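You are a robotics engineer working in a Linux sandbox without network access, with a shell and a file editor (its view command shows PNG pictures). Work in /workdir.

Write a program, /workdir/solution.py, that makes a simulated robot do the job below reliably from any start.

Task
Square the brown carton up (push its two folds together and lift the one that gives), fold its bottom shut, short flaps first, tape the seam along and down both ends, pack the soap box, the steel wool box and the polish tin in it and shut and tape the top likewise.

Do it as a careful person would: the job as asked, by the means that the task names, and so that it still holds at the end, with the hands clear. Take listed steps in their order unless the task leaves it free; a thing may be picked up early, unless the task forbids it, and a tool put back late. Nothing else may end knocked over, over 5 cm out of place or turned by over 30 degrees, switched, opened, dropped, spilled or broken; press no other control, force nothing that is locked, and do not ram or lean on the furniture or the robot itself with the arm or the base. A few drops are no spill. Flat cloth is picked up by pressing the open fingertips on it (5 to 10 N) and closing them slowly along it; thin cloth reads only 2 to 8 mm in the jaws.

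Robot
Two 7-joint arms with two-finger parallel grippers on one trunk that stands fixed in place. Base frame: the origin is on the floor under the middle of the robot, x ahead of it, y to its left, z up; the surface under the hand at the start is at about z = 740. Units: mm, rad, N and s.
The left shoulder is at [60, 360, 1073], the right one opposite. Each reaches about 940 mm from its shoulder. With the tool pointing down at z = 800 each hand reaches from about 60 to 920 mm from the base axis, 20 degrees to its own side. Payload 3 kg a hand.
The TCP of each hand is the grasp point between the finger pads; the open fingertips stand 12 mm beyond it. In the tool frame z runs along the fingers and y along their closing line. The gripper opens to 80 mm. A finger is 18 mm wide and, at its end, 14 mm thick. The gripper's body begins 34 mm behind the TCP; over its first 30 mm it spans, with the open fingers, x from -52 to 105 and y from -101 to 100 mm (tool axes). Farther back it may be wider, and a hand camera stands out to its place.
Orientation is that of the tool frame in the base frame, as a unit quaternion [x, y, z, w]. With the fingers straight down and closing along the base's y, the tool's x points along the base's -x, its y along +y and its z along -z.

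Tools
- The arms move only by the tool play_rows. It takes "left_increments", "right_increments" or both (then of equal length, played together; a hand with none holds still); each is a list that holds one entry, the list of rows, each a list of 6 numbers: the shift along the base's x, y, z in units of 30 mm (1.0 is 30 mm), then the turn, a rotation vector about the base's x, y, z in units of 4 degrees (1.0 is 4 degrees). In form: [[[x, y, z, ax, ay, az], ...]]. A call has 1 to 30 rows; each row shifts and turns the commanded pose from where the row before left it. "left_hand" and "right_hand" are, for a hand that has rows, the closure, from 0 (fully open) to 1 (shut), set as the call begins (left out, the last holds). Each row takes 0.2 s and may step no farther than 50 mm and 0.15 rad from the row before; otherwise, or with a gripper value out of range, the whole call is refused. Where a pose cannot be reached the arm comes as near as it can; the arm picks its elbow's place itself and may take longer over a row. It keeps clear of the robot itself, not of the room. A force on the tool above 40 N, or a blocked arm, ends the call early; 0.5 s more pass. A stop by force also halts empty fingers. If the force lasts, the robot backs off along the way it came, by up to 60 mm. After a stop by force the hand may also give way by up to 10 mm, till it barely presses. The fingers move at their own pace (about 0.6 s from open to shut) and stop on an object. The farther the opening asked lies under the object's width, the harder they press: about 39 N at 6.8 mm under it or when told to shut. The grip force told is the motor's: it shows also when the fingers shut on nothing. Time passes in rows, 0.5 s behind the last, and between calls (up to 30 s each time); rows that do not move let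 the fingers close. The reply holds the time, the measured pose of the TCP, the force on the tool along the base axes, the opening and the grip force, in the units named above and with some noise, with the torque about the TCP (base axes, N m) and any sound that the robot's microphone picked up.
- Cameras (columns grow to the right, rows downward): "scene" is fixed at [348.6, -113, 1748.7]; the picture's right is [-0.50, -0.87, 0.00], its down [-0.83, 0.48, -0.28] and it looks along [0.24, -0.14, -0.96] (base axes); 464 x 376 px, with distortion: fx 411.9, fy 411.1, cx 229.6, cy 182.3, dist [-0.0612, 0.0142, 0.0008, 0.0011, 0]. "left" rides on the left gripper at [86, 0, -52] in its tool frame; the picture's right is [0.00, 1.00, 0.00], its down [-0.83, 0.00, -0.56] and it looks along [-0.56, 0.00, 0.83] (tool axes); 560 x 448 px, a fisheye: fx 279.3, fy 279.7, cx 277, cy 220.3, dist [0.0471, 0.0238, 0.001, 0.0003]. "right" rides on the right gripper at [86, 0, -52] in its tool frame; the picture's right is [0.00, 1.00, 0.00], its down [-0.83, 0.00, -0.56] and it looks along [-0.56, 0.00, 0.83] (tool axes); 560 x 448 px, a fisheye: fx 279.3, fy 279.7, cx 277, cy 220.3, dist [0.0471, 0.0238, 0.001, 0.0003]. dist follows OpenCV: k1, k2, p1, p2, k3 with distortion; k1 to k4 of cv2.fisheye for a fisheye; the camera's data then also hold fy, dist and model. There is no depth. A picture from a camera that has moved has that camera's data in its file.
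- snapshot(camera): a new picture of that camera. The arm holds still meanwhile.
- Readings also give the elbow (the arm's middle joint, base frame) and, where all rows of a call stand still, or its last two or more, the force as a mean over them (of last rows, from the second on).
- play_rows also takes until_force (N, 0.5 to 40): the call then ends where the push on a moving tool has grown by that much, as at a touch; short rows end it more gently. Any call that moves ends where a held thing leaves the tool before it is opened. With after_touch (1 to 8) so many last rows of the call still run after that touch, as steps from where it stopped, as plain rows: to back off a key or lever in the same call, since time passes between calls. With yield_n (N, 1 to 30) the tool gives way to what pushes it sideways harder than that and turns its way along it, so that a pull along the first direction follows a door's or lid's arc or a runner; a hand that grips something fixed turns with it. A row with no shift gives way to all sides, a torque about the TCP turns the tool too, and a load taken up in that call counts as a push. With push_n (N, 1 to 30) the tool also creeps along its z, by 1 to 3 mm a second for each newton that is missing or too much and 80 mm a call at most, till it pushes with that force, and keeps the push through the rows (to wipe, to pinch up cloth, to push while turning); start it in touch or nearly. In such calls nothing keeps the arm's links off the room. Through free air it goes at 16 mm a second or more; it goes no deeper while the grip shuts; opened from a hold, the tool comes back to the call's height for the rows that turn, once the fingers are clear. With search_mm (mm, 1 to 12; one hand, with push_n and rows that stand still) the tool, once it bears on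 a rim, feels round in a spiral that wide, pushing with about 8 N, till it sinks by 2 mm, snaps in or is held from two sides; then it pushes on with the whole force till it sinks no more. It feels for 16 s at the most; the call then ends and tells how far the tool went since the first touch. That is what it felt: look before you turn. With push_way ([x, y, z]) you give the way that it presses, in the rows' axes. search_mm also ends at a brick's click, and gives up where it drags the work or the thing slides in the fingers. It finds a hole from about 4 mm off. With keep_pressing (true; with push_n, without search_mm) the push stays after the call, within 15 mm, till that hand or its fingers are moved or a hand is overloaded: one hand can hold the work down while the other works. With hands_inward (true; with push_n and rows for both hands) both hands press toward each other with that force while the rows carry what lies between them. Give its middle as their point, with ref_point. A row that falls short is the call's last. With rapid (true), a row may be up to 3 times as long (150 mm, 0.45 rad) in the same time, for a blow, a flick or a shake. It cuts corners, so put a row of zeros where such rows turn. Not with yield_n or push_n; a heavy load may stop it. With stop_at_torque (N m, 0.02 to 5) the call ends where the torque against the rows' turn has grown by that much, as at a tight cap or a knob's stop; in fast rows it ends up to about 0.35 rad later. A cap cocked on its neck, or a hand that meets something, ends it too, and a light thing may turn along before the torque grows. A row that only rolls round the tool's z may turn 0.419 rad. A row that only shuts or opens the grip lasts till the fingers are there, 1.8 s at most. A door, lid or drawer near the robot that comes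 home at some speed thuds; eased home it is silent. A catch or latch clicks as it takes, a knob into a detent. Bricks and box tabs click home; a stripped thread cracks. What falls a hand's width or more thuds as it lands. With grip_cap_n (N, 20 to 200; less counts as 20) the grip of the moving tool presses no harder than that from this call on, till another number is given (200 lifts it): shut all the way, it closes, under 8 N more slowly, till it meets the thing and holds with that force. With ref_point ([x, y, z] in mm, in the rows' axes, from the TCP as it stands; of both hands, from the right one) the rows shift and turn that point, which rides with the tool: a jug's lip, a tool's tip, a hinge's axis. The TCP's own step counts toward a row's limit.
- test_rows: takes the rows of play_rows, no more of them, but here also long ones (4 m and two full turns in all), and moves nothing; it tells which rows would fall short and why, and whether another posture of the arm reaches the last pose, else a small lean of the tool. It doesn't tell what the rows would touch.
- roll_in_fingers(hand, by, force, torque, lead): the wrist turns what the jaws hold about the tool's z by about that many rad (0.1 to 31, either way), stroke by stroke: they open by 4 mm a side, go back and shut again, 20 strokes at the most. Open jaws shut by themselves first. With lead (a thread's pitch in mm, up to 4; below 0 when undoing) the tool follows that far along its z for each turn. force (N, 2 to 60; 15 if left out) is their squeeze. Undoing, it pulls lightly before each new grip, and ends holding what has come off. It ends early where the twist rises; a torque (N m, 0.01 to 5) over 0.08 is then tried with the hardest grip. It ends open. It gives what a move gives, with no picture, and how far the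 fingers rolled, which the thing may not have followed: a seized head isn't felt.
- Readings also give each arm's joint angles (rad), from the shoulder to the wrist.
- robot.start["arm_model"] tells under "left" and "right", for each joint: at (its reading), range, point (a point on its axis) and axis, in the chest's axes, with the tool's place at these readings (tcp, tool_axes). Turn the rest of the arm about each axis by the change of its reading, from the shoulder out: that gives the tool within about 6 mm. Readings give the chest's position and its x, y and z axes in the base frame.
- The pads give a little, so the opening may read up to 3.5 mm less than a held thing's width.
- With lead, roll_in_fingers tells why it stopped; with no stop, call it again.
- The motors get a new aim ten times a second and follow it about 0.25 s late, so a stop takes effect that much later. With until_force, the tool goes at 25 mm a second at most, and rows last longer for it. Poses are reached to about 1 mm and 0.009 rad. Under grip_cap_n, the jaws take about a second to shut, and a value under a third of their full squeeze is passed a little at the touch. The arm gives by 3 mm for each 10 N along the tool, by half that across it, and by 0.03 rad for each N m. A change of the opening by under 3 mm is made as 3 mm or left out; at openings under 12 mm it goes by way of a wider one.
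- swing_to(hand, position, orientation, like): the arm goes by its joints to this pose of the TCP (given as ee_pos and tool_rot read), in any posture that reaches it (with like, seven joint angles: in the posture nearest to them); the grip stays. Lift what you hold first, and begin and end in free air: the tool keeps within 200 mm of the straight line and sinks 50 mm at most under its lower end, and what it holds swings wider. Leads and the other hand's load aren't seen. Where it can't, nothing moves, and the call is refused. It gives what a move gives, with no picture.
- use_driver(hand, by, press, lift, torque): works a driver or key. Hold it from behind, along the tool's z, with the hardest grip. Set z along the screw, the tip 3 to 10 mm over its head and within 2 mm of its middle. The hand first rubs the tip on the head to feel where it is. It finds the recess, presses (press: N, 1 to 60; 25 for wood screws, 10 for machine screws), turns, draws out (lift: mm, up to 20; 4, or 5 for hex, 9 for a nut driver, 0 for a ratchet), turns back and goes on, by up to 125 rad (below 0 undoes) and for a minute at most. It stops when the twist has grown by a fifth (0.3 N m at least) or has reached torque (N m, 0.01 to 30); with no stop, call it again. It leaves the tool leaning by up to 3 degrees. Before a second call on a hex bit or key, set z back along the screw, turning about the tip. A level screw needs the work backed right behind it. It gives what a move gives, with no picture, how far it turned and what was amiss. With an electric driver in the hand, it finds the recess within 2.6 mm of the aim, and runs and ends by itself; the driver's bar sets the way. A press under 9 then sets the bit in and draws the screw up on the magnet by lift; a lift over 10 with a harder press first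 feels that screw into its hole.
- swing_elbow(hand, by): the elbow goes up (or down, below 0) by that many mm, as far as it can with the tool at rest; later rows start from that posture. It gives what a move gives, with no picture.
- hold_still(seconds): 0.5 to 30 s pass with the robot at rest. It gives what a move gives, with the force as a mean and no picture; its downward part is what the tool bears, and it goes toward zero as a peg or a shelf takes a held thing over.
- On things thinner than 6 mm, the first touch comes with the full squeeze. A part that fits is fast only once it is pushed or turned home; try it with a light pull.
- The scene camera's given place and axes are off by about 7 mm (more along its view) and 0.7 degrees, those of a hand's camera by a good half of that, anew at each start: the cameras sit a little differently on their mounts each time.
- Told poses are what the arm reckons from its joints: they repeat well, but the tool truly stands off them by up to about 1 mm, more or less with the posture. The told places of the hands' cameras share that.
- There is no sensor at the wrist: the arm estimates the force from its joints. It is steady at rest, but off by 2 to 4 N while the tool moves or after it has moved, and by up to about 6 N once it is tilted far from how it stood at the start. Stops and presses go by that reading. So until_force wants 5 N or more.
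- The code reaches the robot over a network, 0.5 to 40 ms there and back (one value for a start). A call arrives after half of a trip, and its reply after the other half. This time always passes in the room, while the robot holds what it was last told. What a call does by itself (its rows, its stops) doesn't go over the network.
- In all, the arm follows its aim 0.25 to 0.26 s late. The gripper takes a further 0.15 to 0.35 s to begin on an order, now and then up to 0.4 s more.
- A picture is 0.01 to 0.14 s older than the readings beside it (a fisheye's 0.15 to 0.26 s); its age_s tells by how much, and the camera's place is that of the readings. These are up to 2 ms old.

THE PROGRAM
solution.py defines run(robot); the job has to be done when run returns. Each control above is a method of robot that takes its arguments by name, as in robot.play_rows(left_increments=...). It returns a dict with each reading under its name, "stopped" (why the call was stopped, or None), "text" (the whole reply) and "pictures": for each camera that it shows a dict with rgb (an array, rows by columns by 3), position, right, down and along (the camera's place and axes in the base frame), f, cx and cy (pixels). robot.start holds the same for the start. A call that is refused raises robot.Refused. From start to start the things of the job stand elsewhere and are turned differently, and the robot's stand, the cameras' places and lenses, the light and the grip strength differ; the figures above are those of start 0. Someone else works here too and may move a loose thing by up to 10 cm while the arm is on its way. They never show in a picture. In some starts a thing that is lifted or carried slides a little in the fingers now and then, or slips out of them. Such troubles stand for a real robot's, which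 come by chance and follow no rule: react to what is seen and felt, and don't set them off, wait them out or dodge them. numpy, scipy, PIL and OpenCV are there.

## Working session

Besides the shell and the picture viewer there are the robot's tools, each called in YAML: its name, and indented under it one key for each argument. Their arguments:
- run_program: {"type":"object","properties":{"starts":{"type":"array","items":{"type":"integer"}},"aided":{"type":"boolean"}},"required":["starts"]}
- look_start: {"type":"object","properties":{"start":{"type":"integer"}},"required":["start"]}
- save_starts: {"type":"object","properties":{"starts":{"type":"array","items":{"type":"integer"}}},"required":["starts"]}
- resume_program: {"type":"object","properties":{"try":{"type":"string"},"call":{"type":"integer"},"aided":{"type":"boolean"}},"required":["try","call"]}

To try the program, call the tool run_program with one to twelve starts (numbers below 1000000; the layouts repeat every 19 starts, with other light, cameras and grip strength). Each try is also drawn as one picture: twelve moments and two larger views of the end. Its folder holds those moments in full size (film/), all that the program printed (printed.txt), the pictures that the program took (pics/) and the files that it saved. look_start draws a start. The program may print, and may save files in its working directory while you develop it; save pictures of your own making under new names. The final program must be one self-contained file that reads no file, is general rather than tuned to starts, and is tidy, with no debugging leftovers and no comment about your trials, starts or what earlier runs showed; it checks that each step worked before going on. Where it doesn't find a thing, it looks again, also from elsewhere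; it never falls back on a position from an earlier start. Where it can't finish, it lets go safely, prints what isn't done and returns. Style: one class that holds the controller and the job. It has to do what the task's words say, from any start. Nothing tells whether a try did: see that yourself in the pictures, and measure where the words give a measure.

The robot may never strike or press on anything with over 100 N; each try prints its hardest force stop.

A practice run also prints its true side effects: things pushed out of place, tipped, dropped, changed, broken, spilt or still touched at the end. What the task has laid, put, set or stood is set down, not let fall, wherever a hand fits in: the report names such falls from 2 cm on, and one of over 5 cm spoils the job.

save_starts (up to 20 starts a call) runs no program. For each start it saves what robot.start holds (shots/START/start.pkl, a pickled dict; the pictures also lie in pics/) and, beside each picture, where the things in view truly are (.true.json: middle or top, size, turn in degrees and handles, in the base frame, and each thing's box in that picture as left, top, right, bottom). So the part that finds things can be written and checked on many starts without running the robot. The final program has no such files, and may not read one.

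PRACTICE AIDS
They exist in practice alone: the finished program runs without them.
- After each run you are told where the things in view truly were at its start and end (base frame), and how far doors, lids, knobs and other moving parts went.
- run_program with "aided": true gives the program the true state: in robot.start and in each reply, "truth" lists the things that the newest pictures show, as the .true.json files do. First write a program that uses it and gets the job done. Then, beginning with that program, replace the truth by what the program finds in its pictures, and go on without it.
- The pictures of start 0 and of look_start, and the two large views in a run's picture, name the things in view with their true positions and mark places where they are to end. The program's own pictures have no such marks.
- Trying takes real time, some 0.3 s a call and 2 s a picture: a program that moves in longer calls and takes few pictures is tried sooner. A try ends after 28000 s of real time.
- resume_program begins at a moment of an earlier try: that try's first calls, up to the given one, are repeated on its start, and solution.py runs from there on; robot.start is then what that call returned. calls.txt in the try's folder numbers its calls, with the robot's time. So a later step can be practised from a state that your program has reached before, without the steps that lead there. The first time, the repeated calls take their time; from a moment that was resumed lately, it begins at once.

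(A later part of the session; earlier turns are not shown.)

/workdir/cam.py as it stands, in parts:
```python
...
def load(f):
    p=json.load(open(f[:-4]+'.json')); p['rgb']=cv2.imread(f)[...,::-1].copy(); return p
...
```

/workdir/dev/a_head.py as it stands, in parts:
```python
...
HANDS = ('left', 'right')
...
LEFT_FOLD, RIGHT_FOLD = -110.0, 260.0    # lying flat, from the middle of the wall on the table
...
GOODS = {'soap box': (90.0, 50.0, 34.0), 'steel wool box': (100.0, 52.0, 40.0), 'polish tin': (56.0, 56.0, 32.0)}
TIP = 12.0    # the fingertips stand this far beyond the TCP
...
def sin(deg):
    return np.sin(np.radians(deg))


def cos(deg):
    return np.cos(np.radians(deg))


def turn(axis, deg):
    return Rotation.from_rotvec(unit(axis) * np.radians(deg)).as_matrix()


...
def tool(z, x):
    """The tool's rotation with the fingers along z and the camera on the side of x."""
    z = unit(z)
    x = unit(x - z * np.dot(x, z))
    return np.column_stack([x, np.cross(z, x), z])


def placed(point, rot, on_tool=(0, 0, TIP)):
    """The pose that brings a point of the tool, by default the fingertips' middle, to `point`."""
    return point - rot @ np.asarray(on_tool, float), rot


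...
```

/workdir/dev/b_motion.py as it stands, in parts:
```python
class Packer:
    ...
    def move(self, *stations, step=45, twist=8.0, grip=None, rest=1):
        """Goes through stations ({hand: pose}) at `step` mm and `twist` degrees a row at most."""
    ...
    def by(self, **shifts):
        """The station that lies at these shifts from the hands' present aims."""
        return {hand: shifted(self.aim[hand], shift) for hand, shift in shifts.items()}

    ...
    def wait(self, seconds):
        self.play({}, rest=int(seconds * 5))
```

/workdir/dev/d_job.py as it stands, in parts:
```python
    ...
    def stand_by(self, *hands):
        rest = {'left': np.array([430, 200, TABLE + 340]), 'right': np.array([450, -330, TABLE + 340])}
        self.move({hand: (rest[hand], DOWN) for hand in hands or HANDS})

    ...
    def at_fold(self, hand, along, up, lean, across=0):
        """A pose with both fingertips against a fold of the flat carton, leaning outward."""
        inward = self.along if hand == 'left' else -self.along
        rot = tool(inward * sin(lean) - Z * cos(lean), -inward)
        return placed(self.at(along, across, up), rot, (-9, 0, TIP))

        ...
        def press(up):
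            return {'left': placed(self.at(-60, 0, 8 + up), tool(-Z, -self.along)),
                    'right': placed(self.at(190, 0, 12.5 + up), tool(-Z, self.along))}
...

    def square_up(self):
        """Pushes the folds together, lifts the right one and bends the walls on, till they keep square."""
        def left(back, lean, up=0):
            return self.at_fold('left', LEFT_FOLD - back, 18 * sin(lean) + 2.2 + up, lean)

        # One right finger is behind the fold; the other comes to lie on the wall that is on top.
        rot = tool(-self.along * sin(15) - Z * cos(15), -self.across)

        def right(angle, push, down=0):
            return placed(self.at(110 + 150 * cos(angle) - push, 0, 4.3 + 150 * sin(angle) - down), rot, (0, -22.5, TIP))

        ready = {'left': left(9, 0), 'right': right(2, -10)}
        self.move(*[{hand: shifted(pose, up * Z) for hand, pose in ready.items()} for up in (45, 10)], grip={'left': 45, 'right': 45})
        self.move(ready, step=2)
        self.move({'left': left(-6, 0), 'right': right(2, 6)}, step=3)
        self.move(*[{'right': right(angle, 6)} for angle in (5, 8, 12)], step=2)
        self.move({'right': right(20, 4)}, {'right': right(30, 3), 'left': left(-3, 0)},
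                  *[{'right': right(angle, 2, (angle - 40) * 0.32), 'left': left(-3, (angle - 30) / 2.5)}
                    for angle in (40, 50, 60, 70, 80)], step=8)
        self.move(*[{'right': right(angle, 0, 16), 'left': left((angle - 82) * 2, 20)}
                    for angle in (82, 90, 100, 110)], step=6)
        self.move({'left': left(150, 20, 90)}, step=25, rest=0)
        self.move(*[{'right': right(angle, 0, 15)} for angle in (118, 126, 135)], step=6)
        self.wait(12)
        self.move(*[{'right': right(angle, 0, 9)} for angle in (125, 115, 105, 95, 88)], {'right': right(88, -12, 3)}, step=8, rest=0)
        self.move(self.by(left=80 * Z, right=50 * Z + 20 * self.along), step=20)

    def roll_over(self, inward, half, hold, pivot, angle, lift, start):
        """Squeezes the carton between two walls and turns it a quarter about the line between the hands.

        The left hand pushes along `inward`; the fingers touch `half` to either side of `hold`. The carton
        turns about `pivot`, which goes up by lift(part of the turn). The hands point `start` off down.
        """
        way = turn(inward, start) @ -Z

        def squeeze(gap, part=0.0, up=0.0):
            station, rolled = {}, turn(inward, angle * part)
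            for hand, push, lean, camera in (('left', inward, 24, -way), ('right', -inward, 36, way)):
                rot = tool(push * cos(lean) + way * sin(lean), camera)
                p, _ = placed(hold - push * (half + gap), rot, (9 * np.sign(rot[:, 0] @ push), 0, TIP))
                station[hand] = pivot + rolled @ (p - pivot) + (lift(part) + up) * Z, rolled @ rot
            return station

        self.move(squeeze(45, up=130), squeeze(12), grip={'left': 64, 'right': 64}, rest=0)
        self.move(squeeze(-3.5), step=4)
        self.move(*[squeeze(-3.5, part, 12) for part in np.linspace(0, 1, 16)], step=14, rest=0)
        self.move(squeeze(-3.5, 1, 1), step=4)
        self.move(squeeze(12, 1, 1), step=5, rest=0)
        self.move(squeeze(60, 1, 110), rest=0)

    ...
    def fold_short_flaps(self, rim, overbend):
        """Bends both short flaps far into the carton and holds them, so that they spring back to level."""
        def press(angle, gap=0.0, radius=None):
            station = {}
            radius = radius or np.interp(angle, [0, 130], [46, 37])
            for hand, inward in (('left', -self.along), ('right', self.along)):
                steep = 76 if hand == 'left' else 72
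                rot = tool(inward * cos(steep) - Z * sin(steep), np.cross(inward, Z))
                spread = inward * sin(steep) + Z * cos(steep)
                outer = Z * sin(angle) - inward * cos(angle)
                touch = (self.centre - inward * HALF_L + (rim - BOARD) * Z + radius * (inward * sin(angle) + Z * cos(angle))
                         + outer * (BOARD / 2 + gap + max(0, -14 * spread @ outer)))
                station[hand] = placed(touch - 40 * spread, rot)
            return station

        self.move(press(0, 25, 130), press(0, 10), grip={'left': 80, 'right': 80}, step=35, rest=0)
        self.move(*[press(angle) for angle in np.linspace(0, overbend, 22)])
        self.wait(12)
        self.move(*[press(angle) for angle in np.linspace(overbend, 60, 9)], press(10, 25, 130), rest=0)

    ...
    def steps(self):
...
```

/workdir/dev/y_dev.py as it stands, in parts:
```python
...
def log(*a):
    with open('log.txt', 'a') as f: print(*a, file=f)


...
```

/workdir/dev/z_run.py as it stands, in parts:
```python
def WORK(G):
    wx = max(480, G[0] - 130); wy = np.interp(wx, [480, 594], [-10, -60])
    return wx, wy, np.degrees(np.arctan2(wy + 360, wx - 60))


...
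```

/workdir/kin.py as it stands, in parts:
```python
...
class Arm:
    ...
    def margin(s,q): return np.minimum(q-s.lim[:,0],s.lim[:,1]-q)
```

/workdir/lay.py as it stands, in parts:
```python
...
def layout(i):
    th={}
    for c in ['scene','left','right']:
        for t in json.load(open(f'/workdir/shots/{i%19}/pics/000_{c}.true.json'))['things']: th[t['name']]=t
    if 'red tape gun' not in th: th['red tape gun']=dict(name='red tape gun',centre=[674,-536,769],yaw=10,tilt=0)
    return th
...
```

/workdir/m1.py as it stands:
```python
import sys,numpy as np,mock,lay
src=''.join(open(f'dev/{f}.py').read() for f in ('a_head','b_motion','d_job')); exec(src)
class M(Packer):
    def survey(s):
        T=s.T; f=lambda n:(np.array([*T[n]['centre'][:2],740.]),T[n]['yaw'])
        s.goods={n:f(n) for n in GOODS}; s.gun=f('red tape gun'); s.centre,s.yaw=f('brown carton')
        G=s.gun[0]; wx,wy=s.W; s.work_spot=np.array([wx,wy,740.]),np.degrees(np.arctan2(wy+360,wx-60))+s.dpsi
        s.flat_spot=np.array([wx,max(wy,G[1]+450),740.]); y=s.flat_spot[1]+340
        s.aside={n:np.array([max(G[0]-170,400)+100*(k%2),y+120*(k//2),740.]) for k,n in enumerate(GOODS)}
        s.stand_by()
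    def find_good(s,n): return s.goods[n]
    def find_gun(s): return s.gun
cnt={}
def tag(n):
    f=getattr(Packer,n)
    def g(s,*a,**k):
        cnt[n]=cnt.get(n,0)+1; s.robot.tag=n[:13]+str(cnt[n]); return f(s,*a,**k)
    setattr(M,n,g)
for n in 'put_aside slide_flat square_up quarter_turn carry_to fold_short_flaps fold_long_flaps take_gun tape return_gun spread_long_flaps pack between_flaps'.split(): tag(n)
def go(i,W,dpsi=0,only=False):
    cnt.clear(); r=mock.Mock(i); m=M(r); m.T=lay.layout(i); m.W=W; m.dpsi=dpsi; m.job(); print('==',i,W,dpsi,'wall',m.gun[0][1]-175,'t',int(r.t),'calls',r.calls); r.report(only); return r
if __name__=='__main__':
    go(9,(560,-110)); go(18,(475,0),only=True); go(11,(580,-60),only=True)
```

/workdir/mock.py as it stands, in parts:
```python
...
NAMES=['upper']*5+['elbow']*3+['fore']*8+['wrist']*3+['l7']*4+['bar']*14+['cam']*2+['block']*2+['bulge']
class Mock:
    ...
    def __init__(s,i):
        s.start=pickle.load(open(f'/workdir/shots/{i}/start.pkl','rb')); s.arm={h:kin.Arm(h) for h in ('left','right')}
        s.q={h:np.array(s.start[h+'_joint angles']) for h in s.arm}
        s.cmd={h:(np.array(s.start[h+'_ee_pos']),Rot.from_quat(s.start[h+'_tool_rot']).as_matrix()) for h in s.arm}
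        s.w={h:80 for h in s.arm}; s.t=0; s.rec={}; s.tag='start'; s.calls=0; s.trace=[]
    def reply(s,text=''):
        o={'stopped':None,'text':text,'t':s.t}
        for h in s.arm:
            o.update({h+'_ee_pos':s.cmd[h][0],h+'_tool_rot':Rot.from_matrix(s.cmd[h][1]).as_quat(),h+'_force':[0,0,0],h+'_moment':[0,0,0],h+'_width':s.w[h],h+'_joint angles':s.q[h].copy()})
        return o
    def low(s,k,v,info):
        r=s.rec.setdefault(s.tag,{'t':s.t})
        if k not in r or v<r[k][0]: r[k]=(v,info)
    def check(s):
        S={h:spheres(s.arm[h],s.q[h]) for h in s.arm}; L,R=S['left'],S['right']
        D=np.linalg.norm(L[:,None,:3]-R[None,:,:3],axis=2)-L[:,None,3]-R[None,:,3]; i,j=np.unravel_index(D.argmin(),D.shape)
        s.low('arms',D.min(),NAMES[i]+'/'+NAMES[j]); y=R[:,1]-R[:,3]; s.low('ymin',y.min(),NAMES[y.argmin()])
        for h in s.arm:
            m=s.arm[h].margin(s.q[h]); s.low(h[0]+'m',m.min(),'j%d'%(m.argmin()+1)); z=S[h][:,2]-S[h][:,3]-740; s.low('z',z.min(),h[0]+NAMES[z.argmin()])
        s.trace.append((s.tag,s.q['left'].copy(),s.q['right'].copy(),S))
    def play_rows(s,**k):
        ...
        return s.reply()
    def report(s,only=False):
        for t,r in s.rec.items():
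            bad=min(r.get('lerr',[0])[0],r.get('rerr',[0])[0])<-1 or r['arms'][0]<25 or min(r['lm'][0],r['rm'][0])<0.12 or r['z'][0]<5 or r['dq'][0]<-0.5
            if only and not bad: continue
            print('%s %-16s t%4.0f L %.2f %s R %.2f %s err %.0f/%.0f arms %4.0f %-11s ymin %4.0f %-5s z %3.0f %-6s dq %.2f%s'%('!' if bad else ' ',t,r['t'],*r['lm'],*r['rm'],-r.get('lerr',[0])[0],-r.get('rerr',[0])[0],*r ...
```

```bash
cd /workdir && for r in 006 007; do sed -n '/^def run/,$p' runs/${r}_start9/solution.py | head -32;  cat runs/${r}_start9/log.txt | sed 's/  */ /g' | cut -c1-170 | head -14; done; tail -8 runs/005_start9/log.txt | cut -c1-150
```

```text
def run(robot):
    b = Bot(robot)
    def tool(inw, tilt):
        t=np.radians(tilt); return frame(inw*np.sin(t)-Z*np.cos(t), x=-inw)
    tip = np.array([-9,0,12.])
    first=True
    for goal,wait in [(138,0),(138,20),(150,0),(160,0),(170,0)]:
        c = b.truth['brown carton']; C = np.array(c['centre']); C[2]=740
        a = rot(Z, c['yaw'])@X
        RL, RR = tool(a,12), tool(-a,0)
        L = lambda s,z: (C+s*a+z*Z-RL@tip, RL); R = lambda s,z: (C+s*a+z*Z-RR@tip, RR)
        def st(t):
            o=t
            for h in ('right',):
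                p,M=b.pose(h); p=p+M@tip-C; f=b.force(h); o+=' %s tip %.1f %.1f F %.1f %.1f'%(h[0],p@a,p[2],f@a,f[2])
            c=b.truth['brown carton']
            b.log(o,b.truth['brown carton left wall']['now'],c['tilt'],'%.0f'%((np.array(c['centre'])-C)@a),'@',b.n)
        th=b.truth['brown carton left wall']['now']
        if th>88: break
        top=lambda th,d: R(110-28+150*np.cos(np.radians(th)),7+150*np.sin(np.radians(th))+d)
        def arc(t0,t1,d=-4):
            P=[top(t,d) for t in np.linspace(t0,t1,int(abs(t1-t0)/4)+2)[1:]]
            b.play({'right':P+[P[-1]]*2,'left':[b.cmd['left']]}); st('arc%d'%t1)
        b.log('----',goal,wait)
        b.move(right=top(th,20)); 
        if first: b.move(left=L(-111,5.5))
        b.move(left=b.cmd['left'],right=top(th,-3),step=5,hold=2); st('press')
        if first:
            arc(th,75); th=75
            b.move(left=L(-125,10),right=b.cmd['right']); 
            arc(75,85); th=85
            b.move(left=L(-180,100),right=b.cmd['right']); b.move(left=L(-330,200),right=b.cmd['right']); st('left away')
---- 138 0
press r tip 149.9 138.9 F 1.9 4.9 61.2 0 0 @ 3
arc75 r tip 120.3 147.9 F 0.9 2.1 62.7 0 1 @ 4
arc85 r tip 95.4 152.1 F 1.7 1.7 62.7 0 1 @ 6
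left away r tip 95.3 152.1 F 1.3 2.0 62.7 0 1 @ 8
arc90 r tip 81.6 152.5 F 1.9 0.9 62.7 0 1 @ 9
arc115 r tip 18.6 138.5 F 0.3 2.3 60.5 0 -12 @ 10
arc138 r tip -29.5 103.2 F 2.3 4.0 39.2 0 -96 @ 11
arc90 r tip 81.6 153.4 F 1.4 -0.4 39.2 0 -96 @ 12
free r tip 81.8 172.1 F 3.5 0.8 39.2 0 -96 @ 13
free 10 s r tip 81.8 172.0 F 3.5 0.8 39.2 0 -96 @ 14
---- 138 20
press r tip 198.6 98.5 F 2.6 2.8 37.2 0 -3 @ 16
arc90 r tip 82.3 152.8 F 3.3 2.5 38.9 0 -3 @ 17
def run(robot):
    b = Bot(robot)
    def tool(inw, tilt):
        t=np.radians(tilt); return frame(inw*np.sin(t)-Z*np.cos(t), x=-inw)
    tip = np.array([-9,0,12.]); tipr=np.array([0,-20,12.])
    for goal,wait in [(135,0),(135,15),(150,0),(165,0)]:
        c = b.truth['brown carton']; C = np.array(c['centre']); C[2]=740
        a = rot(Z, c['yaw'])@X
        g=np.radians(20)
        RL, RR = tool(a,15), frame(-a*np.sin(g)-Z*np.cos(g), y=-a)
        L = lambda s,z: (C+s*a+z*Z-RL@tip, RL); R = lambda s,z: (C+s*a+z*Z-RR@tipr, RR)
        def st(t):
            o=t
            for h in ('left','right',):
                p,M=b.pose(h); p=p+M@(tip if h=='left' else tipr)-C; f=b.force(h); o+=' %s %.1f %.1f F %.1f %.1f'%(h[0],p@a,p[2],f@a,f[2])
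            c=b.truth['brown carton']
            b.log(o,'|',b.truth['brown carton left wall']['now'],c['tilt'],'%.0f'%((np.array(c['centre'])-C)@a),'@',b.n)
        th=b.truth['brown carton left wall']['now']
        if th>88: break
        def top(th,d,dz=0):
            t=np.radians(th); h=150*np.sin(t)+3.5-13.7
            return R(110+h/np.tan(t)+3.5/np.sin(t)+d, 3.5+h+dz)
        def arc(t0,t1,d,dz):
            P=[top(t,d,dz) for t in np.linspace(t0,t1,int(abs(t1-t0)/4)+2)[1:]]
            b.play({'right':P+[P[-1]]*2,'left':[b.cmd['left']]}); st('arc%d'%t1)
        b.log('----',goal,wait)
        b.move(right=top(th,10,30),grip={'right':40},left=L(-130,100))
        b.move(left=L(-125,6),right=top(th,4,3)); st('ready')
        arc(th,90,0,3); arc(90,115,0,1)
        th=b.truth['brown carton left wall']['now']
        if th<100: arc(115,122,0,1)
        th=b.truth['brown carton left wall']['now']
---- 135 0
ready l -125.2 6.7 F 0.0 0.4 r 179.6 129.8 F 2.6 0.9 | 63.2 0 0 @ 2
arc90 l -126.1 6.9 F -2.7 -0.3 r 112.9 145.6 F 3.1 -1.1 | 100.9 0 27 @ 3
arc115 l -139.2 12.7 F -27.4 4.0 r 65.6 128.6 F 30.7 -0.4 | 133.1 7 48 @ 4
 note@5: stopped in row 6 (right hand): the force on the tool passed its limit at 40 N (the readings are from after the stop); the commanded pose is now the measured one
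down l -139.0 14.8 F -0.5 2.7 r 68.6 124.2 F 4.2 3.4 | 134.6 6 56 @ 5
left away l -300.4 57.6 F 1.0 0.2 r 65.8 125.2 F 1.4 -0.1 | 128.2 0 50 @ 7
goal l -300.8 57.8 F 0.9 -0.5 r 46.8 112.5 F 12.1 30.4 | 135.1 0 43 @ 8
back l -300.8 57.3 F 0.9 -0.9 r 52.4 129.8 F 1.5 0.3 | 125.5 0 32 @ 9
back l -300.7 57.4 F 0.8 -0.2 r 92.7 146.3 F 0.6 -0.6 | 109.7 0 32 @ 10
free l -300.6 57.3 F 0.9 -0.3 r 201.8 146.6 F 2.1 -0.3 | 88.7 0 32 @ 11
free l -300.7 57.3 F 0.9 -0.4 r 202.1 174.2 F 2.3 0.4 | 88.7 0 32 @ 12
 @13 l e[-0.4 0.8 -2.5] F[-0.2 -0.9 -0.4] w45.0 r e[-0.9 3.6 1. ] F[ 0.2 -2.6 0.4] w44.2 | C[568, -196, 742] y-113.0 t0 bbf0 fbf0 lbf0 rbf0 btf0 ftf0 ltf0 rtf0 bw91 lw88 
arc45 l tip -109.8 4.8 F -6.0 7.5 r tip 215.2 110.8 F 5.4 1.9 45.8 0 742.0 @ 13
arc60 l tip -109.8 4.8 F -6.0 7.4 r tip 184.3 134.8 F 5.4 0.6 61.1 0 743.0 @ 14
arc75 l tip -114.5 7.0 F -12.6 8.1 r tip 149.8 149.9 F 12.6 2.3 76.5 0 742.0 @ 15
arc90 l tip -112.4 5.1 F -10.0 6.1 r tip 108.8 153.7 F 5.6 1.5 112.1 1 750.0 @ 16
arc100 l tip -119.6 9.0 F -22.6 7.3 r tip 91.7 149.9 F 28.8 1.2 120.2 1 756.0 @ 17
rel l tip -112.7 4.9 F -10.0 5.4 r tip 107.6 151.7 F 4.9 1.0 115.0 0 751.0 @ 20
rel l tip -124.1 40.5 F 0.3 -0.8 r tip 107.0 191.5 F 1.3 -0.3 63.3 0 742.0 @ 21
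 @22 l e[ 0.2 -1.1  0.5] F[-0.5 -0.1 -0.8] w45.0 r e[ 1.4 -0.6 -0.4] F[-0.5 -1.2 -0.3] w45.0 | C[578, -166, 742] y-113.0 t0 bbf0 fbf0 lbf0 rbf0 btf0 f
```

```bash
cd /workdir
python3 - <<'E'
s=open('dev/d_job.py').read()
i=s.index("    def square_up"); j=s.index("    def roll_over")
s=s[:i]+'''    def square_up(self):
        """Pushes the folds together, lifts the right one and bends the walls on, so that they keep square."""
        def left(back, lean=0, up=0):
            return {'left': self.at_fold('left', LEFT_FOLD - back, 18 * sin(lean) + 2.2 + up, lean)}

        def right(angle, push, down=0):
            return {'right': self.at_fold('right', 110 + 150 * cos(angle) - push, 4 + 150 * sin(angle) - down, 15)}

        self.move(*[{**left(9, up=up), **right(2, -10, -up)} for up in (45, 8)], grip={'left': 45, 'right': 45})
        self.move({**left(9), **right(2, -10)}, {**left(-6), **right(2, 6)}, *[right(angle, 6) for angle in (5, 8, 12)], step=2.5)
        self.move(right(20, 4), {**left(-1), **right(30, 3)},
                  *[{**left(2 - 10 * cos(angle), angle / 2 - 15), **right(angle, 3, 1)} for angle in (60, 70, 80, 90)], step=8)
        self.move({**left(4, 30), **right(101, 3, 2)}, {**left(28, 30), **right(112, 1, 3)}, step=6)
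        self.move(left(160, 25, 90), step=25, rest=0)
        self.move(*[right(angle, 0, 1.5) for angle in (120, 128, 135)], step=6)
        self.wait(12)
        self.move(*[right(angle, 0, -3) for angle in (125, 115, 105, 95)], right(90, -10, -10), step=8, rest=0)
        self.move(self.by(left=80 * Z, right=50 * Z + 20 * self.along), step=20)

'''+s[j:]
s=s.replace("""{**left(-1), **right(30, 3)},
""","""{**left(-1), **right(30, 3)}, right(40, 3), right(50, 3),
""").replace("left(2 - 10 * cos(angle), angle / 2 - 15)","left(1.5 - 3 * cos(angle), angle - 60)")
open('dev/d_job.py','w').write(s)
E
./rs 021 5 10
```

```text
(no output)
```

resume_program:
  try: "021_start9"
  call: 32
  aided: true

```text
start 9: the program ran to its end; ended at 122 s after 25 calls; force stops 0; side effects: none; picture: runs/023_start9/film.png
truly, at the start (base frame, mm): brown carton middle [593.0, -142.0, 742.0], turned -113.0 degrees; soap box middle [680.0, 79.0, 757.0], turned -169.0 degrees; brown carton inside top [552.0, -124.0, 818.0], turned -113.0 degrees; steel wool box middle [537.0, 79.0, 760.0], turned 134.0 degrees; polish tin middle [403.0, -63.0, 756.0], turned -105.0 degrees; brown carton back bottom flap middle [452.0, -245.0, 751.0], turned to 0.0 degrees (shut 90.0, open 0.0); brown carton back wall middle [534.0, -280.0, 751.0], turned to 178.0 degrees (shut 90.0, open 0.0); orange cloth middle [763.0, 230.0, 766.0], its own corners [[837.0, 193.0, 743.0], [753.0, 278.0, 743.0], [665.0, 285.0, 743.0], [762.0, 106.0, 743.0]], 28% lying open; brown carton back top flap middle [616.0, -315.0, 751.0], turned to 0.0 degrees (shut 90.0, open 0.0); brown carton front bottom flap middle [512.0, -107.0, 742.0], turned to 0.0 degrees (shut 90.0, open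 0.0); brown carton left bottom flap middle [529.0, -76.0, 748.0], turned to 0.0 degrees (shut 90.0, open 0.0); red tape gun middle [574.0, -536.0, 769.0], turned 10.0 degrees; brown carton left wall middle [607.0, -110.0, 748.0], turned to 2.0 degrees (shut 90.0, open 0.0); brown carton front top flap middle [675.0, -177.0, 742.0], turned to 0.0 degrees (shut 90.0, open 0.0); brown carton left top flap middle [685.0, -143.0, 748.0], turned to 0.0 degrees (shut 90.0, open 0.0)
truly, at the end (base frame, mm): brown carton middle [407.0, -7.0, 866.0], turned -91.0 degrees; soap box middle [440.0, 331.0, 757.0], turned 180.0 degrees; brown carton inside top [484.0, -9.0, 911.0], turned -91.0 degrees; steel wool box middle [550.0, 391.0, 760.0], turned -180.0 degrees; polish tin middle [439.0, 450.0, 756.0], turned -75.0 degrees; brown carton left bottom flap middle [487.0, 102.0, 951.0], turned to 0.0 degrees (shut 90.0, open 0.0); brown carton front bottom flap middle [407.0, -7.0, 955.0], turned to 0.1 degrees (shut 90.0, open 0.0); brown carton left wall middle [487.0, 102.0, 866.0], turned to 89.5 degrees (shut 90.0, open 0.0); brown carton back bottom flap middle [561.0, -12.0, 955.0], turned to 0.0 degrees (shut 90.0, open 0.0); brown carton right bottom flap middle [481.0, -121.0, 951.0], turned to 0.0 degrees (shut 90.0, open 0.0); brown carton back wall middle [561.0, -12.0, 866.0], turned to 90.5 degrees (shut 90.0, open 0.0); brown carton left top flap middle [487.0, 102.0, 782.0], turned to -0.0 degrees (shut 90.0, open 0.0); brown carton right wall middle [481.0, -121.0, 866.0], turned to 89.5 degrees (shut 90.0, open 0.0); brown carton front top flap middle [407.0, -7.0, 778.0], turned to 0.1 degrees (shut 90.0, open 0.0); brown carton back top flap middle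 [561.0, -12.0, 778.0], turned to 0.0 degrees (shut 90.0, open 0.0); brown carton right top flap middle [481.0, -121.0, 782.0], turned to -0.0 degrees (shut 90.0, open 0.0)
truly, parts that move: brown carton back bottom flap turns from 90 (shut) to 0 (open) degrees: 0 at the start, 0 to 0 on the way, 0 at the end; brown carton back wall turns from 90 (shut) to 0 (open) degrees: 178 at the start, 45 to 178 on the way, 90.5 at the end; brown carton back top flap turns from 90 (shut) to 0 (open) degrees: 0 at the start, 0 to 0 on the way, 0 at the end; brown carton front bottom flap turns from 90 (shut) to 0 (open) degrees: 0 at the start, 0 to 0.1 on the way, 0.1 at the end; brown carton left bottom flap turns from 90 (shut) to 0 (open) degrees: 0 at the start, 0 to 0 on the way, 0 at the end; brown carton left wall turns from 90 (shut) to 0 (open) degrees: 2 at the start, 2 to 135 on the way, 89.5 at the end; brown carton front top flap turns from 90 (shut) to 0 (open) degrees: 0 at the start, 0 to 0.1 on the way, 0.1 at the end; brown carton left top flap turns from 90 (shut) to 0 (open) degrees: 0 at the start, 0 to 0 on the way, -0 at the end
```

```bash
cd /workdir && ./lg 023 9 4
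```

```text
== step 5 square_up [] after call 32 t=60
square_up @33 L F[-1,1,1] w45 R F[-2,-3,1] w45 | [484,-11,742] y-91 t0 W2
square_up @34 L F[0,17,4] w45 R F[-1,-15,1] w45 | [484,-11,742] y-91 t0 W12
square_up @35 L F[-2,2,-3] w45 R F[0,-6,4] w45 | [484,-31,746] y-91 t2 W98
square_up @36 L F[-2,1,-2] w45 R F[0,-6,2] w45 | [483,-34,746] y-91 t2 W101
square_up @37 L F[-2,3,-2] w45 R F[0,-6,2] w45 | [483,-30,753] y-91 t4 W124
square_up @38 L F[-1,-3,-1] w45 R F[-1,-2,4] w45 | [483,-21,742] y-91 t0 W116
square_up @39 L F[-2,-3,0] w45 R F[0,-6,13] w45 | [485,-11,742] y-91 t0 W135
square_up @40 L F[-2,-3,0] w45 R F[0,-5,13] w45 | [485,-11,742] y-91 t0 W135
square_up @41 L F[-2,-3,0] w45 R F[0,-5,13] w45 | [485,-11,742] y-91 t0 W135
square_up @42 L F[-2,-3,0] w45 R F[-2,-3,-1] w45 | [484,-12,742] y-91 t0 W92
square_up @43 L F[-1,-1,0] w45 R F[0,-2,0] w45 | [484,-12,742] y-91 t0 W92
== step 6 stand_bottom_up [] after call 43 t=102
 located: off [0. 2.5 0. ] -0
stand_bot @45 L F[-6,-2,-1] w64 R F[2,-2,-2] w64 j7:0.02 | [484,-12,742] y-91 t0 W92
stand_bot @46 L F[-5,8,-1] w64 R F[1,-14,-3] w64 j7:0.02 | [484,-10,742] y-91 t0 W90
stand_bot @47 L F[-6,7,-3] w64 R F[1,-10,-1] w64 | [408,-7,879] y-92 t90 W90
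stand_bot @48 L F[-5,8,-2] w64 R F[1,-12,2] w64 | [409,-7,868] y-91 t90 W89
stand_bot @49 L F[-6,-3,-2] w64 R F[1,-1,-1] w64 | [407,-7,866] y-91 t90 W89
stand_bot @50 L F[-4,-4,-3] w64 R F[-2,-2,-1] w64 | [407,-7,866] y-91 t90 W89
== step 7 rise [] after call 50 t=116
rise @51 L F[-5,-3,-2] w64 R F[0,-1,-1] w64 | [407,-7,866] y-91 t90 W89
== step 8 stand_by ['right'] after call 51 t=118
stand_by @52 L F[-5,-2,-2] w64 R F[-1,-2,2] w64 | [407,-7,866] y-91 t90 W89
== step 9 carry_to [] after call 52 t=121
 located: off [0. -1. 0.] -0.5
carry_to @54 L F[-4,-3,-2] w40 j7:0.00 R F[-1,-1,1] w64 | [407,-7,866] y-91 t90 W89
 note: left hand out of reach, approached as far as the arm can: row 4 (row 4: joint 7 at its end (1 is at the shoulder); short by 9 mm and 0.105 rad)
FAILED a pose was out of reach
```

```bash
cd /workdir && cat > ikcmp.py <<'E'
import pickle,numpy as np,kin,sys
from scipy.spatial.transform import Rotation as Rot
np.set_printoptions(precision=2,suppress=True,linewidth=200)
rec=pickle.load(open('runs/021_start9/rec.pkl','rb'))[:32]+pickle.load(open('runs/023_start9/rec.pkl','rb'))
for h in ('left','right'):
    A=kin.Arm(h); prev=None
    for n,tag,name,k,o in rec:
        if name=='play_rows' and prev is not None:
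            q=np.array(prev[h+'_joint angles']); p,R=A.fk(q)[:2]; q0=q
            for r in np.array(k[h+'_increments'][0]):
                p=p+30*r[:3]; R=Rot.from_rotvec(r[3:]*4,degrees=True).as_matrix()@R; q,e=A.ik(q,p,R)
            qr=np.array(o[h+'_joint angles'])
            if np.abs(qr-q).max()>0.04 or n in(45,47,52): print(h[0],n,tag,len(k[h+'_increments'][0]),qr,'dev',qr-q)
        prev=o
E
python3 ikcmp.py
```

```text
Traceback (most recent call last):
  File "/workdir/ikcmp.py", line 9, in <module>
    q=np.array(prev[h+'_joint angles']); p,R=A.fk(q)[:2]; q0=q
               ~~~~^^^^^^^^^^^^^^^^^^^
KeyError: 'left_joint angles'
```

```bash
cd /workdir && sed -i "s/        prev=o/        if name=='play_rows': prev=o/" ikcmp.py; python3 ikcmp.py; python3 -c "
import pickle
o=pickle.load(open('/workdir/runs/023_start9/snap_044_scene.pkl','rb')); print(o.keys(), o['pictures']['scene'].keys(), o['text'][:300])"
```

```text
l 45 stand_bottom_up 23 [-1.09  1.23  1.23  2.46  1.36  0.15 -0.49] dev [-0.    0.01  0.01  0.   -0.01 -0.01 -0.  ]
l 47 stand_bottom_up 16 [-0.74  0.76  0.9   2.23  0.84  1.04  1.65] dev [ 0.    0.   -0.    0.    0.01 -0.   -0.01]
l 51 rise 4 [-1.15  0.14  1.15  2.24  1.05  1.59  1.81] dev [ 0.04 -0.   -0.04 -0.    0.    0.01 -0.01]
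l 52 stand_by 13 [-1.15  0.14  1.15  2.24  1.05  1.6   1.81] dev [-0. -0. -0.  0.  0.  0.  0.]
l 54 carry_to 19 [-1.21 -0.46  1.18  2.45  1.51  1.72  2.07] dev [-0.1   1.27  0.13  0.29  0.02 -0.34 -0.  ]
r 45 stand_bottom_up 23 [ 0.02  0.32  0.23  2.56  2.08  0.86 -3.62] dev [ 0.01 -0.   -0.02  0.   -0.    0.01  0.  ]
r 47 stand_bottom_up 16 [-0.05  0.48  0.17  2.15  1.01  1.4  -1.58] dev [ 0.   -0.   -0.01  0.    0.01 -0.   -0.01]
r 52 stand_by 13 [-0.36 -0.53  0.4   2.53  0.22  1.12 -0.11] dev [ 0.01  0.   -0.01 -0.   -0.01  0.   -0.  ]
dict_keys(['stopped', 'text', 'taken', 'truth', 'pictures']) dict_keys(['position', 'right', 'down', 'along', 'f', 'cx', 'cy', 'fy', 'dist', 'model', 'age_s', 'rgb']) taken
```

```bash
cd /workdir
python3 - <<'E'
s=open('mock.py').read()
s=s.replace("    def report(s","""    def swing_elbow(s,hand,by):
        A=s.arm[hand]; q=s.q[hand]; s.calls+=1; s.t+=2
        for _ in range(60):
            p,R,P,Ax=A.fk(q); J=np.vstack([np.cross(Ax,p-P).T/1000,0.3*Ax.T]); n=np.linalg.svd(J)[2][-1]
            best=max((A.ik(q+d*0.06*n,*s.cmd[hand]) for d in (1,-1)),key=lambda c:A.fk(c[0])[2][3][2]-1000*(c[1]>0.5 or A.margin(c[0]).min()<min(0.03,A.margin(q).min())))
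            if A.fk(best[0])[2][3][2]<=P[3][2]+0.05 or best[1]>0.5: break
            q=s.q[hand]=best[0]
        s.check(); return s.reply()
    def report(s""")
s=s.replace("        s.trace.append","""        if s.obst:
            for h in s.arm:
                for nm,(c,R,half) in s.obst.items():
                    if nm=='gun' and h=='right' and s.tag[:4] in('take','tape','retu'): continue
                    d=np.linalg.norm(np.maximum(np.abs((S[h][:,:3]-c)@R)-half,0),axis=1)-S[h][:,3]; s.low('obs',d.min(),nm+'/'+h[0]+NAMES[d.argmin()])
        s.trace.append""").replace("s.trace=[]","s.trace=[]; s.obst={}")
s=s.replace("or r['dq'][0]<-0.5","or r['dq'][0]<-0.5 or r['obs'][0]<15")
s=s.replace("""dq %.2f%s'%(""","""dq %.2f%s obs %3.0f %s'%(""").replace("r['dq'][1]))","r['dq'][1],*r['obs']))")
s=s.replace("        for t,r in s.rec.items():\n","        for t,r in s.rec.items():\n            r.setdefault('dq',(0,''))\n")
open('mock.py','w').write(s)
open('m1.py','w').write('''import sys,numpy as np,mock,lay
from scipy.spatial.transform import Rotation as Rot
src=''.join(open(f'dev/{f}.py').read() for f in ('a_head','b_motion','d_job')); exec(src)
FOOT=dict(enumerate([750,860,880,690,850,695,810,870,870,790,800,895,840,820,800,850,880,825,665]))
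class M(Packer):
    def survey(s):
        T=s.T; f=lambda n:(np.array([*T[n]['centre'][:2],740.]),T[n]['yaw'])
        s.goods={n:f(n) for n in GOODS}; s.gun=f('red tape gun'); s.centre,s.yaw=f('brown carton')
        G=s.gun[0]; wx,wy,psi=s.W; s.work_spot=np.array([wx,wy,740.]),psi
        s.flat_spot=np.array([wx,max(wy,G[1]+450),740.]); y=s.flat_spot[1]+340
        s.aside={n:np.array([max(G[0]-170,440)+110*(k%2),y+120*(k//2)+60*(k%2),740.]) for k,n in enumerate(GOODS)}
        s.stand_by()
    def find_good(s,n): return s.goods[n]
    def find_gun(s): return s.gun
def go(i,W,only=False,last=99,quiet=False):
    r=mock.Mock(i); m=M(r); m.T=lay.layout(i); m.W=W; G=np.array(m.T['red tape gun']['centre'],float)
    r.obst={'gun':(G,turn(Z,10),np.array([153,63,29])),'leaf':(np.array([FOOT[i]+90,G[1]+350,873]),turn(Y,34),np.array([2,260,160])),'cloth':(np.array([G[0]+189,G[1]+766,775]),np.eye(3),np.array([90,100,36]))}
    for k,(f,*a) in enumerate(m.steps()):
        if k>last: break
        r.tag='%d %s'%(k,f.__name__[:12]); f(*a)
    if not quiet: print('==',i,W,'wall',m.gun[0][1]-175,'t',int(r.t),'calls',r.calls); r.report(only)
    return r
def show(r,k,every=6):
    for t,ql,qr,S in [x for x in r.trace if x[0].startswith('%d '%k)][::every]: print(ql,qr)
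''')
s=open('dev/b_motion.py').read()
s+='''
    def settle(self, *hands):
        """Raises the elbows, so that the arms' postures do not drift from step to step."""
        for hand in hands or HANDS:
            self.readings.update(self.robot.swing_elbow(hand=hand, by=200))

'''
open('dev/b_motion.py','w').write(s)
E
cat > pq.py <<'E'
"""elbow-up posture for a pose"""
import numpy as np,kin
from scipy.spatial.transform import Rotation as Rot
ARM={h:kin.Arm(h) for h in ('left','right')}
for a in ARM.values(): a.lim=a.lim.copy(); a.lim[6]=[-20,20]
LIM=np.array(kin.AM['left']['range'])
def up(h,pose):
    A=ARM[h]; p,R=pose; sg=-1 if h=='left' else 1; w=p-207*R[:,2]
    q=np.array([sg*np.arctan2(w[1]+sg*360,w[0]-60),0.2,0,2.0,0,1.0,0]); p0,R0=A.fk(q)[:2]
    sw=Rot.align_vectors([R[:,2]],[R0[:,2]])[0].as_rotvec(); tw=Rot.from_matrix((Rot.from_rotvec(sw).as_matrix()@R0).T@R).as_rotvec()
    lim=A.lim[2].copy(); A.lim[2]=[-1e-3,1e-3]
    for t in np.linspace(0,1,9)[1:]:
        P,Q=p0+(p-p0)*t,Rot.from_rotvec(sw*t).as_matrix()@R0@Rot.from_rotvec(tw*t).as_matrix()
        for _ in range(4 if t<1 else 10):
            a,b,Pt,Ax=A.fk(q); e=np.r_[(P-a)/1000,0.3*Rot.from_matrix(Q@b.T).as_rotvec()]
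            J=np.vstack([np.cross(Ax,a-Pt).T/1000,0.3*Ax.T]); J[:,2]=0; dq=J.T@np.linalg.solve(J@J.T+1e-4*np.eye(6),e); q=np.clip(q+dq*min(1,.5/(abs(dq).max()+1e-9)),A.lim[:,0],A.lim[:,1])
    A.lim[2]=lim; q[6]=(q[6]+0.785+np.pi)%(2*np.pi)-np.pi-0.785
    return q,np.abs(e).max()*1000
E
python3 - <<'E'
import m1,pq,mock,numpy as np
from m1 import *
class P(M):
    def move(s,*st,**k):
        for x in st: s.aim.update(x); s.log.append(dict(s.aim))
    def play(s,*a,**k): pass
for W in [(500,0,39),(590,-60,30)]:
    m=P(mock.Mock(9)); m.T=lay.layout(9); m.W=W; print(W)
    for k,(f,*a) in enumerate(m.steps()):
        m.log=[]; f(*a)
        if k in(6,9,11,13,15,17,18,20,21,24,26,28):
            o='%2d %-10s'%(k,f.__name__[:10])
            for h in HANDS:
                L=m.log[::max(1,len(m.log)//12)]; r=[pq.up(h,x[h]) for x in L]; Q=np.array([a for a,b in r])
                o+=' | '+' '.join('q%d %4.1f..%4.1f'%(j+1,Q[:,j].min(),Q[:,j].max()) for j in (3,4,5,6))+' e%2.0f'%max(b for a,b in r)
            print(o)
E
```

```text
(500, 0, 39)
 6 stand_bott | q4  2.1.. 2.6 q5  1.1.. 1.9 q6  1.1.. 1.6 q7 -0.4.. 1.6 e 0 | q4  2.1.. 2.6 q5  0.9.. 2.1 q6  0.8.. 1.6 q7 -3.6..-1.5 e 0
 9 carry_to   | q4  2.2.. 2.4 q5  0.0.. 0.0 q6  0.8.. 1.0 q7 -1.8..-0.8 e 0 | q4  2.5.. 2.5 q5 -0.0..-0.0 q6  1.1.. 1.1 q7  0.1.. 0.1 e 0
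11 fold_short | q4  1.6.. 1.9 q5  0.2.. 0.3 q6  0.9.. 1.3 q7 -0.7..-0.6 e 0 | q4  2.7.. 2.9 q5 -0.0..-0.0 q6  0.0.. 0.6 q7 -1.6..-1.5 e 0
13 fold_long_ | q4  2.3.. 2.8 q5 -2.2.. 2.5 q6  0.1.. 0.3 q7 -3.9..-1.4 e 0 | q4  1.7.. 2.0 q5  0.7.. 0.9 q6  1.2.. 1.6 q7 -2.4..-2.2 e 0
15 tape       | q4  2.3.. 2.4 q5 -2.2.. 2.5 q6  0.2.. 0.3 q7 -3.9.. 2.3 e 0 | q4  1.2.. 2.6 q5  1.0.. 1.4 q6  1.8.. 2.0 q7 -0.4.. 1.0 e 0
17 turn_uprig | q4  2.6.. 3.0 q5 -2.9.. 2.9 q6 -0.6.. 1.3 q7 -3.9.. 2.3 e267 | q4  1.2.. 2.1 q5  0.6.. 1.5 q6  1.2.. 2.1 q7 -3.8..-1.6 e 0
18 spread_lon | q4  2.5.. 2.7 q5  0.7.. 2.1 q6  0.0.. 0.1 q7 -2.2..-0.8 e 0 | q4  1.9.. 2.0 q5  0.5.. 0.6 q6  1.0.. 1.2 q7 -2.3..-2.1 e 0
20 pack       | q4  1.7.. 2.4 q5 -0.5.. 0.1 q6  0.9.. 1.6 q7 -0.5.. 0.3 e 0 | q4  2.5.. 2.5 q5 -0.0..-0.0 q6  1.1.. 1.1 q7  0.1.. 0.1 e 0
21 pack       | q4  1.7.. 2.5 q5 -0.3.. 0.3 q6  0.8.. 1.6 q7 -0.5.. 0.1 e 0 | q4  2.5.. 2.5 q5 -0.0..-0.0 q6  1.1.. 1.1 q7  0.1.. 0.1 e 0
24 fold_short | q4  1.7.. 1.9 q5  0.2.. 0.3 q6  0.8.. 1.1 q7 -0.7..-0.7 e 0 | q4  2.7.. 3.0 q5 -0.1.. 0.1 q6 -0.2.. 0.3 q7 -1.6..-1.5 e 0
26 fold_long_ | q4  2.3.. 2.8 q5 -2.4.. 2.7 q6  0.2.. 0.4 q7 -3.6..-2.4 e 0 | q4  1.7.. 1.9 q5  0.7.. 0.9 q6  1.2.. 1.5 q7 -2.5..-2.4 e 0
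28 tape       | q4  2.3.. 2.4 q5 -2.4.. 2.7 q6  0.3.. 0.4 q7 -3.6..-2.8 e 0 | q4  1.1.. 2.6 q5  1.0.. 1.4 q6  1.7.. 1.9 q7 -0.6.. 0.9 e 0
(590, -60, 30)
 6 stand_bott | q4  1.8.. 2.3 q5  1.2.. 1.9 q6  1.0.. 1.6 q7 -0.2.. 1.7 e 0 | q4  1.7.. 2.4 q5  0.9.. 1.8 q6  0.9.. 1.8 q7 -3.4..-1.4 e 0
 9 carry_to   | q4  1.8.. 2.0 q5  0.0.. 0.0 q6  0.9.. 1.1 q7 -2.0..-0.8 e 0 | q4  2.5.. 2.5 q5 -0.0..-0.0 q6  1.1.. 1.1 q7  0.1.. 0.1 e 0
11 fold_short | q4  0.1.. 1.2 q5  0.2.. 0.2 q6  1.2.. 1.9 q7 -0.7..-0.6 e15 | q4  2.6.. 2.8 q5  0.0.. 0.0 q6  0.1.. 0.6 q7 -1.6..-1.6 e 0
13 fold_long_ | q4  1.9.. 2.4 q5 -2.3.. 1.9 q6  0.1.. 0.3 q7 -3.9.. 2.3 e 0 | q4  1.5.. 1.8 q5  0.7.. 0.8 q6  1.3.. 1.6 q7 -2.3..-2.2 e 0
15 tape       | q4  1.9.. 2.1 q5 -2.3.. 1.9 q6  0.0.. 0.3 q7 -3.9.. 2.3 e 0 | q4  0.8.. 2.5 q5  1.1.. 1.5 q6  1.8.. 2.0 q7 -0.4.. 1.1 e 0
17 turn_uprig | q4  2.2.. 2.6 q5 -0.1.. 2.9 q6 -0.6.. 1.1 q7 -0.9.. 2.0 e241 | q4  0.8.. 2.0 q5  0.7.. 1.5 q6  1.2.. 2.2 q7 -3.8..-1.5 e 0
18 spread_lon | q4  2.2.. 2.4 q5  0.7.. 1.4 q6  0.2.. 0.3 q7 -1.7..-1.0 e 0 | q4  1.8.. 1.9 q5  0.5.. 0.6 q6  1.0.. 1.2 q7 -2.3..-2.1 e 0
20 pack       | q4  1.0.. 2.4 q5 -0.5..-0.0 q6  0.9.. 1.8 q7 -0.4.. 0.1 e 0 | q4  2.5.. 2.5 q5 -0.0..-0.0 q6  1.1.. 1.1 q7  0.1.. 0.1 e 0
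21 pack       | q4  0.9.. 2.4 q5 -0.3.. 0.2 q6  0.8.. 1.9 q7 -0.6.. 0.1 e 0 | q4  2.5.. 2.5 q5 -0.0..-0.0 q6  1.1.. 1.1 q7  0.1.. 0.1 e 0
24 fold_short | q4  0.5.. 1.2 q5  0.2.. 0.2 q6  1.1.. 1.7 q7 -0.7..-0.7 e 1 | q4  2.6.. 2.8 q5 -0.1.. 0.1 q6 -0.1.. 0.3 q7 -1.7..-1.5 e 1
26 fold_long_ | q4  1.9.. 2.5 q5 -2.6.. 2.1 q6  0.2.. 0.4 q7 -3.6..-2.2 e 0 | q4  1.5.. 1.8 q5  0.7.. 0.9 q6  1.2.. 1.5 q7 -2.4..-2.3 e 0
28 tape       | q4  1.9.. 2.1 q5 -2.6.. 2.2 q6  0.1.. 0.4 q7 -3.6..-2.4 e 0 | q4  0.7.. 2.5 q5  1.1.. 1.4 q6  1.8.. 1.9 q7 -0.5.. 1.0 e 0
```

```bash
cd /workdir && python3 - <<'E'
s=open('dev/d_job.py').read()
s=s.replace("""            for hand, push, lean, camera in (('left', inward, 24, -way), ('right', -inward, 36, way)):
                rot = tool(push * cos(lean) + way * sin(lean), camera)
                p, _ = placed(hold - push * (half + gap), rot, (9 * np.sign(rot[:, 0] @ push), 0, TIP))""","""            for hand, push in zip(HANDS, (inward, -inward)):
                rot = tool(push * cos(24) + way * sin(24), -way)
                p, _ = placed(hold - push * (half + gap), rot, (9, 0, TIP))""")
s=s.replace("steep = 76 if hand == 'left' else 72","steep = 90 if hand == 'left' else 84")
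s=s.replace("max(0, -14 * spread @ outer)))","max(0, -14 * spread @ outer, 24 - angle * 0.6)))")
s=s.replace("press(0, 25, 130), press(0, 10)","press(0, 8, 92), press(0, 8)").replace("press(10, 25, 130), rest=0)","press(25, 5, 100), rest=0)")
s=s.replace("{**left(4, 30), **right(101, 3, 2)}, {**left(28, 30)","{**left(16, 30), **right(101, 3, 2)}, {**left(38, 30)").replace("left(1.5 - 3 * cos(angle), angle - 60)","left((angle - 60) / 4, angle - 60)").replace("right(angle, 0, 1.5)","right(angle, 0, 0.5)")
open('dev/d_job.py','w').write(s)
E
cat > pw.py <<'E'
import m1,pq,mock,numpy as np,sys
from m1 import *
class P(M):
    def move(s,*st,**k):
        for x in st: s.aim.update(x); s.log.append(dict(s.aim))
    def play(s,*a,**k): pass
    def settle(s,*a): pass
def table(W,ks):
    m=P(mock.Mock(9)); m.T=lay.layout(9); m.W=W; print(W)
    for k,(f,*a) in enumerate(m.steps()):
        m.log=[]; f(*a)
        if k in ks:
            o='%2d %-7s'%(k,f.__name__[:7])
            for h in HANDS:
                L=m.log[::max(1,len(m.log)//12)]; r=[pq.up(h,x[h]) for x in L]; Q=np.array([a for a,b in r])
                o+='|'+' '.join('%.1f:%.1f'%(Q[:,j].min(),Q[:,j].max()) for j in (3,4,5,6))+(' e%.0f'%max(b for a,b in r) if max(b for a,b in r)>1 else '')
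            print(o)
E
python3 -c "
from pw import *
for W in [(510,-30,5),(585,0,5)]: table(W,(6,9,11,13,15,17,18,20,24,26,28))"
```

```text
(510, -30, 5)
 6 stand_b|2.1:2.5 1.2:2.0 1.0:1.6 -0.4:1.6|2.1:2.6 1.1:1.8 1.1:1.6 -0.4:1.6
 9 carry_t|2.1:2.2 0.0:0.0 0.8:1.0 -2.4:-0.8|2.5:2.5 -0.0:-0.0 1.1:1.1 0.1:0.1
11 fold_sh|1.2:1.7 -0.0:0.0 0.9:1.2 -1.0:-0.9|2.6:2.7 -0.2:-0.1 0.4:0.8 -0.8:-0.7
13 fold_lo|2.3:2.4 1.1:2.4 0.2:0.8 -2.5:-1.9|2.3:2.4 1.0:1.3 0.8:1.1 -2.3:-2.0
15 tape   |2.3:2.3 1.5:2.4 0.2:0.6 -2.5:-2.2|1.8:3.0 1.7:1.9 1.3:1.5 -0.4:0.9
17 turn_up|2.2:2.6 1.3:2.4 0.9:1.4 -1.0:1.4|2.1:2.5 1.1:2.0 1.1:1.6 -0.9:1.4
18 spread_|2.3:2.4 0.8:1.2 0.5:0.6 -2.0:-1.6|2.3:2.4 0.8:1.0 0.6:0.8 -2.1:-1.8
20 pack   |1.6:2.4 -0.8:-0.2 0.9:1.5 -0.7:0.0|2.5:2.5 -0.0:-0.0 1.1:1.1 0.1:0.1
24 fold_sh|1.3:1.7 -0.0:-0.0 0.8:1.1 -1.0:-0.9|2.6:2.7 -0.3:-0.1 0.2:0.6 -0.7:-0.6
26 fold_lo|2.2:2.5 1.3:2.6 0.3:0.8 -2.8:-2.2|2.3:2.4 1.0:1.4 0.8:1.0 -2.5:-2.3
28 tape   |2.2:2.3 1.6:2.6 0.3:0.6 -2.8:-2.4|1.8:3.0 1.7:1.9 1.4:1.5 -0.7:0.7
(585, 0, 5)
 6 stand_b|1.8:2.3 1.1:1.8 1.1:1.7 -0.3:1.7|1.8:2.3 1.1:1.8 1.1:1.7 -0.3:1.7
 9 carry_t|1.9:2.1 0.0:0.0 0.9:1.0 -2.6:-0.9|2.5:2.5 -0.0:-0.0 1.1:1.1 0.1:0.1
11 fold_sh|0.6:1.4 -0.0:-0.0 1.0:1.5 -1.0:-1.0|2.3:2.5 -0.1:-0.1 0.5:0.8 -0.9:-0.8
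13 fold_lo|2.1:2.2 1.1:2.0 0.3:0.9 -2.3:-1.9|2.1:2.1 1.0:1.2 0.9:1.1 -2.2:-2.0
15 tape   |2.2:2.2 1.3:2.0 0.3:0.7 -2.3:-2.1|1.4:2.8 1.7:1.9 1.3:1.4 -0.4:1.0
17 turn_up|2.0:2.4 1.3:2.2 1.0:1.4 -0.9:1.5|1.8:2.3 1.1:2.0 1.1:1.6 -0.8:1.5
18 spread_|2.2:2.2 0.8:1.0 0.6:0.7 -2.0:-1.6|2.1:2.1 0.7:0.9 0.7:0.8 -2.0:-1.7
20 pack   |1.4:2.4 -0.8:-0.3 0.9:1.5 -0.8:-0.1|2.5:2.5 -0.0:-0.0 1.1:1.1 0.1:0.1
24 fold_sh|0.9:1.4 -0.0:-0.0 0.9:1.3 -1.0:-1.0|2.3:2.5 -0.2:-0.1 0.3:0.6 -0.8:-0.7
26 fold_lo|2.1:2.3 1.2:2.3 0.4:0.9 -2.6:-2.2|2.0:2.1 1.0:1.3 0.8:1.0 -2.3:-2.2
28 tape   |2.1:2.2 1.5:2.3 0.3:0.7 -2.6:-2.3|1.4:2.8 1.7:1.9 1.4:1.5 -0.6:0.9
```

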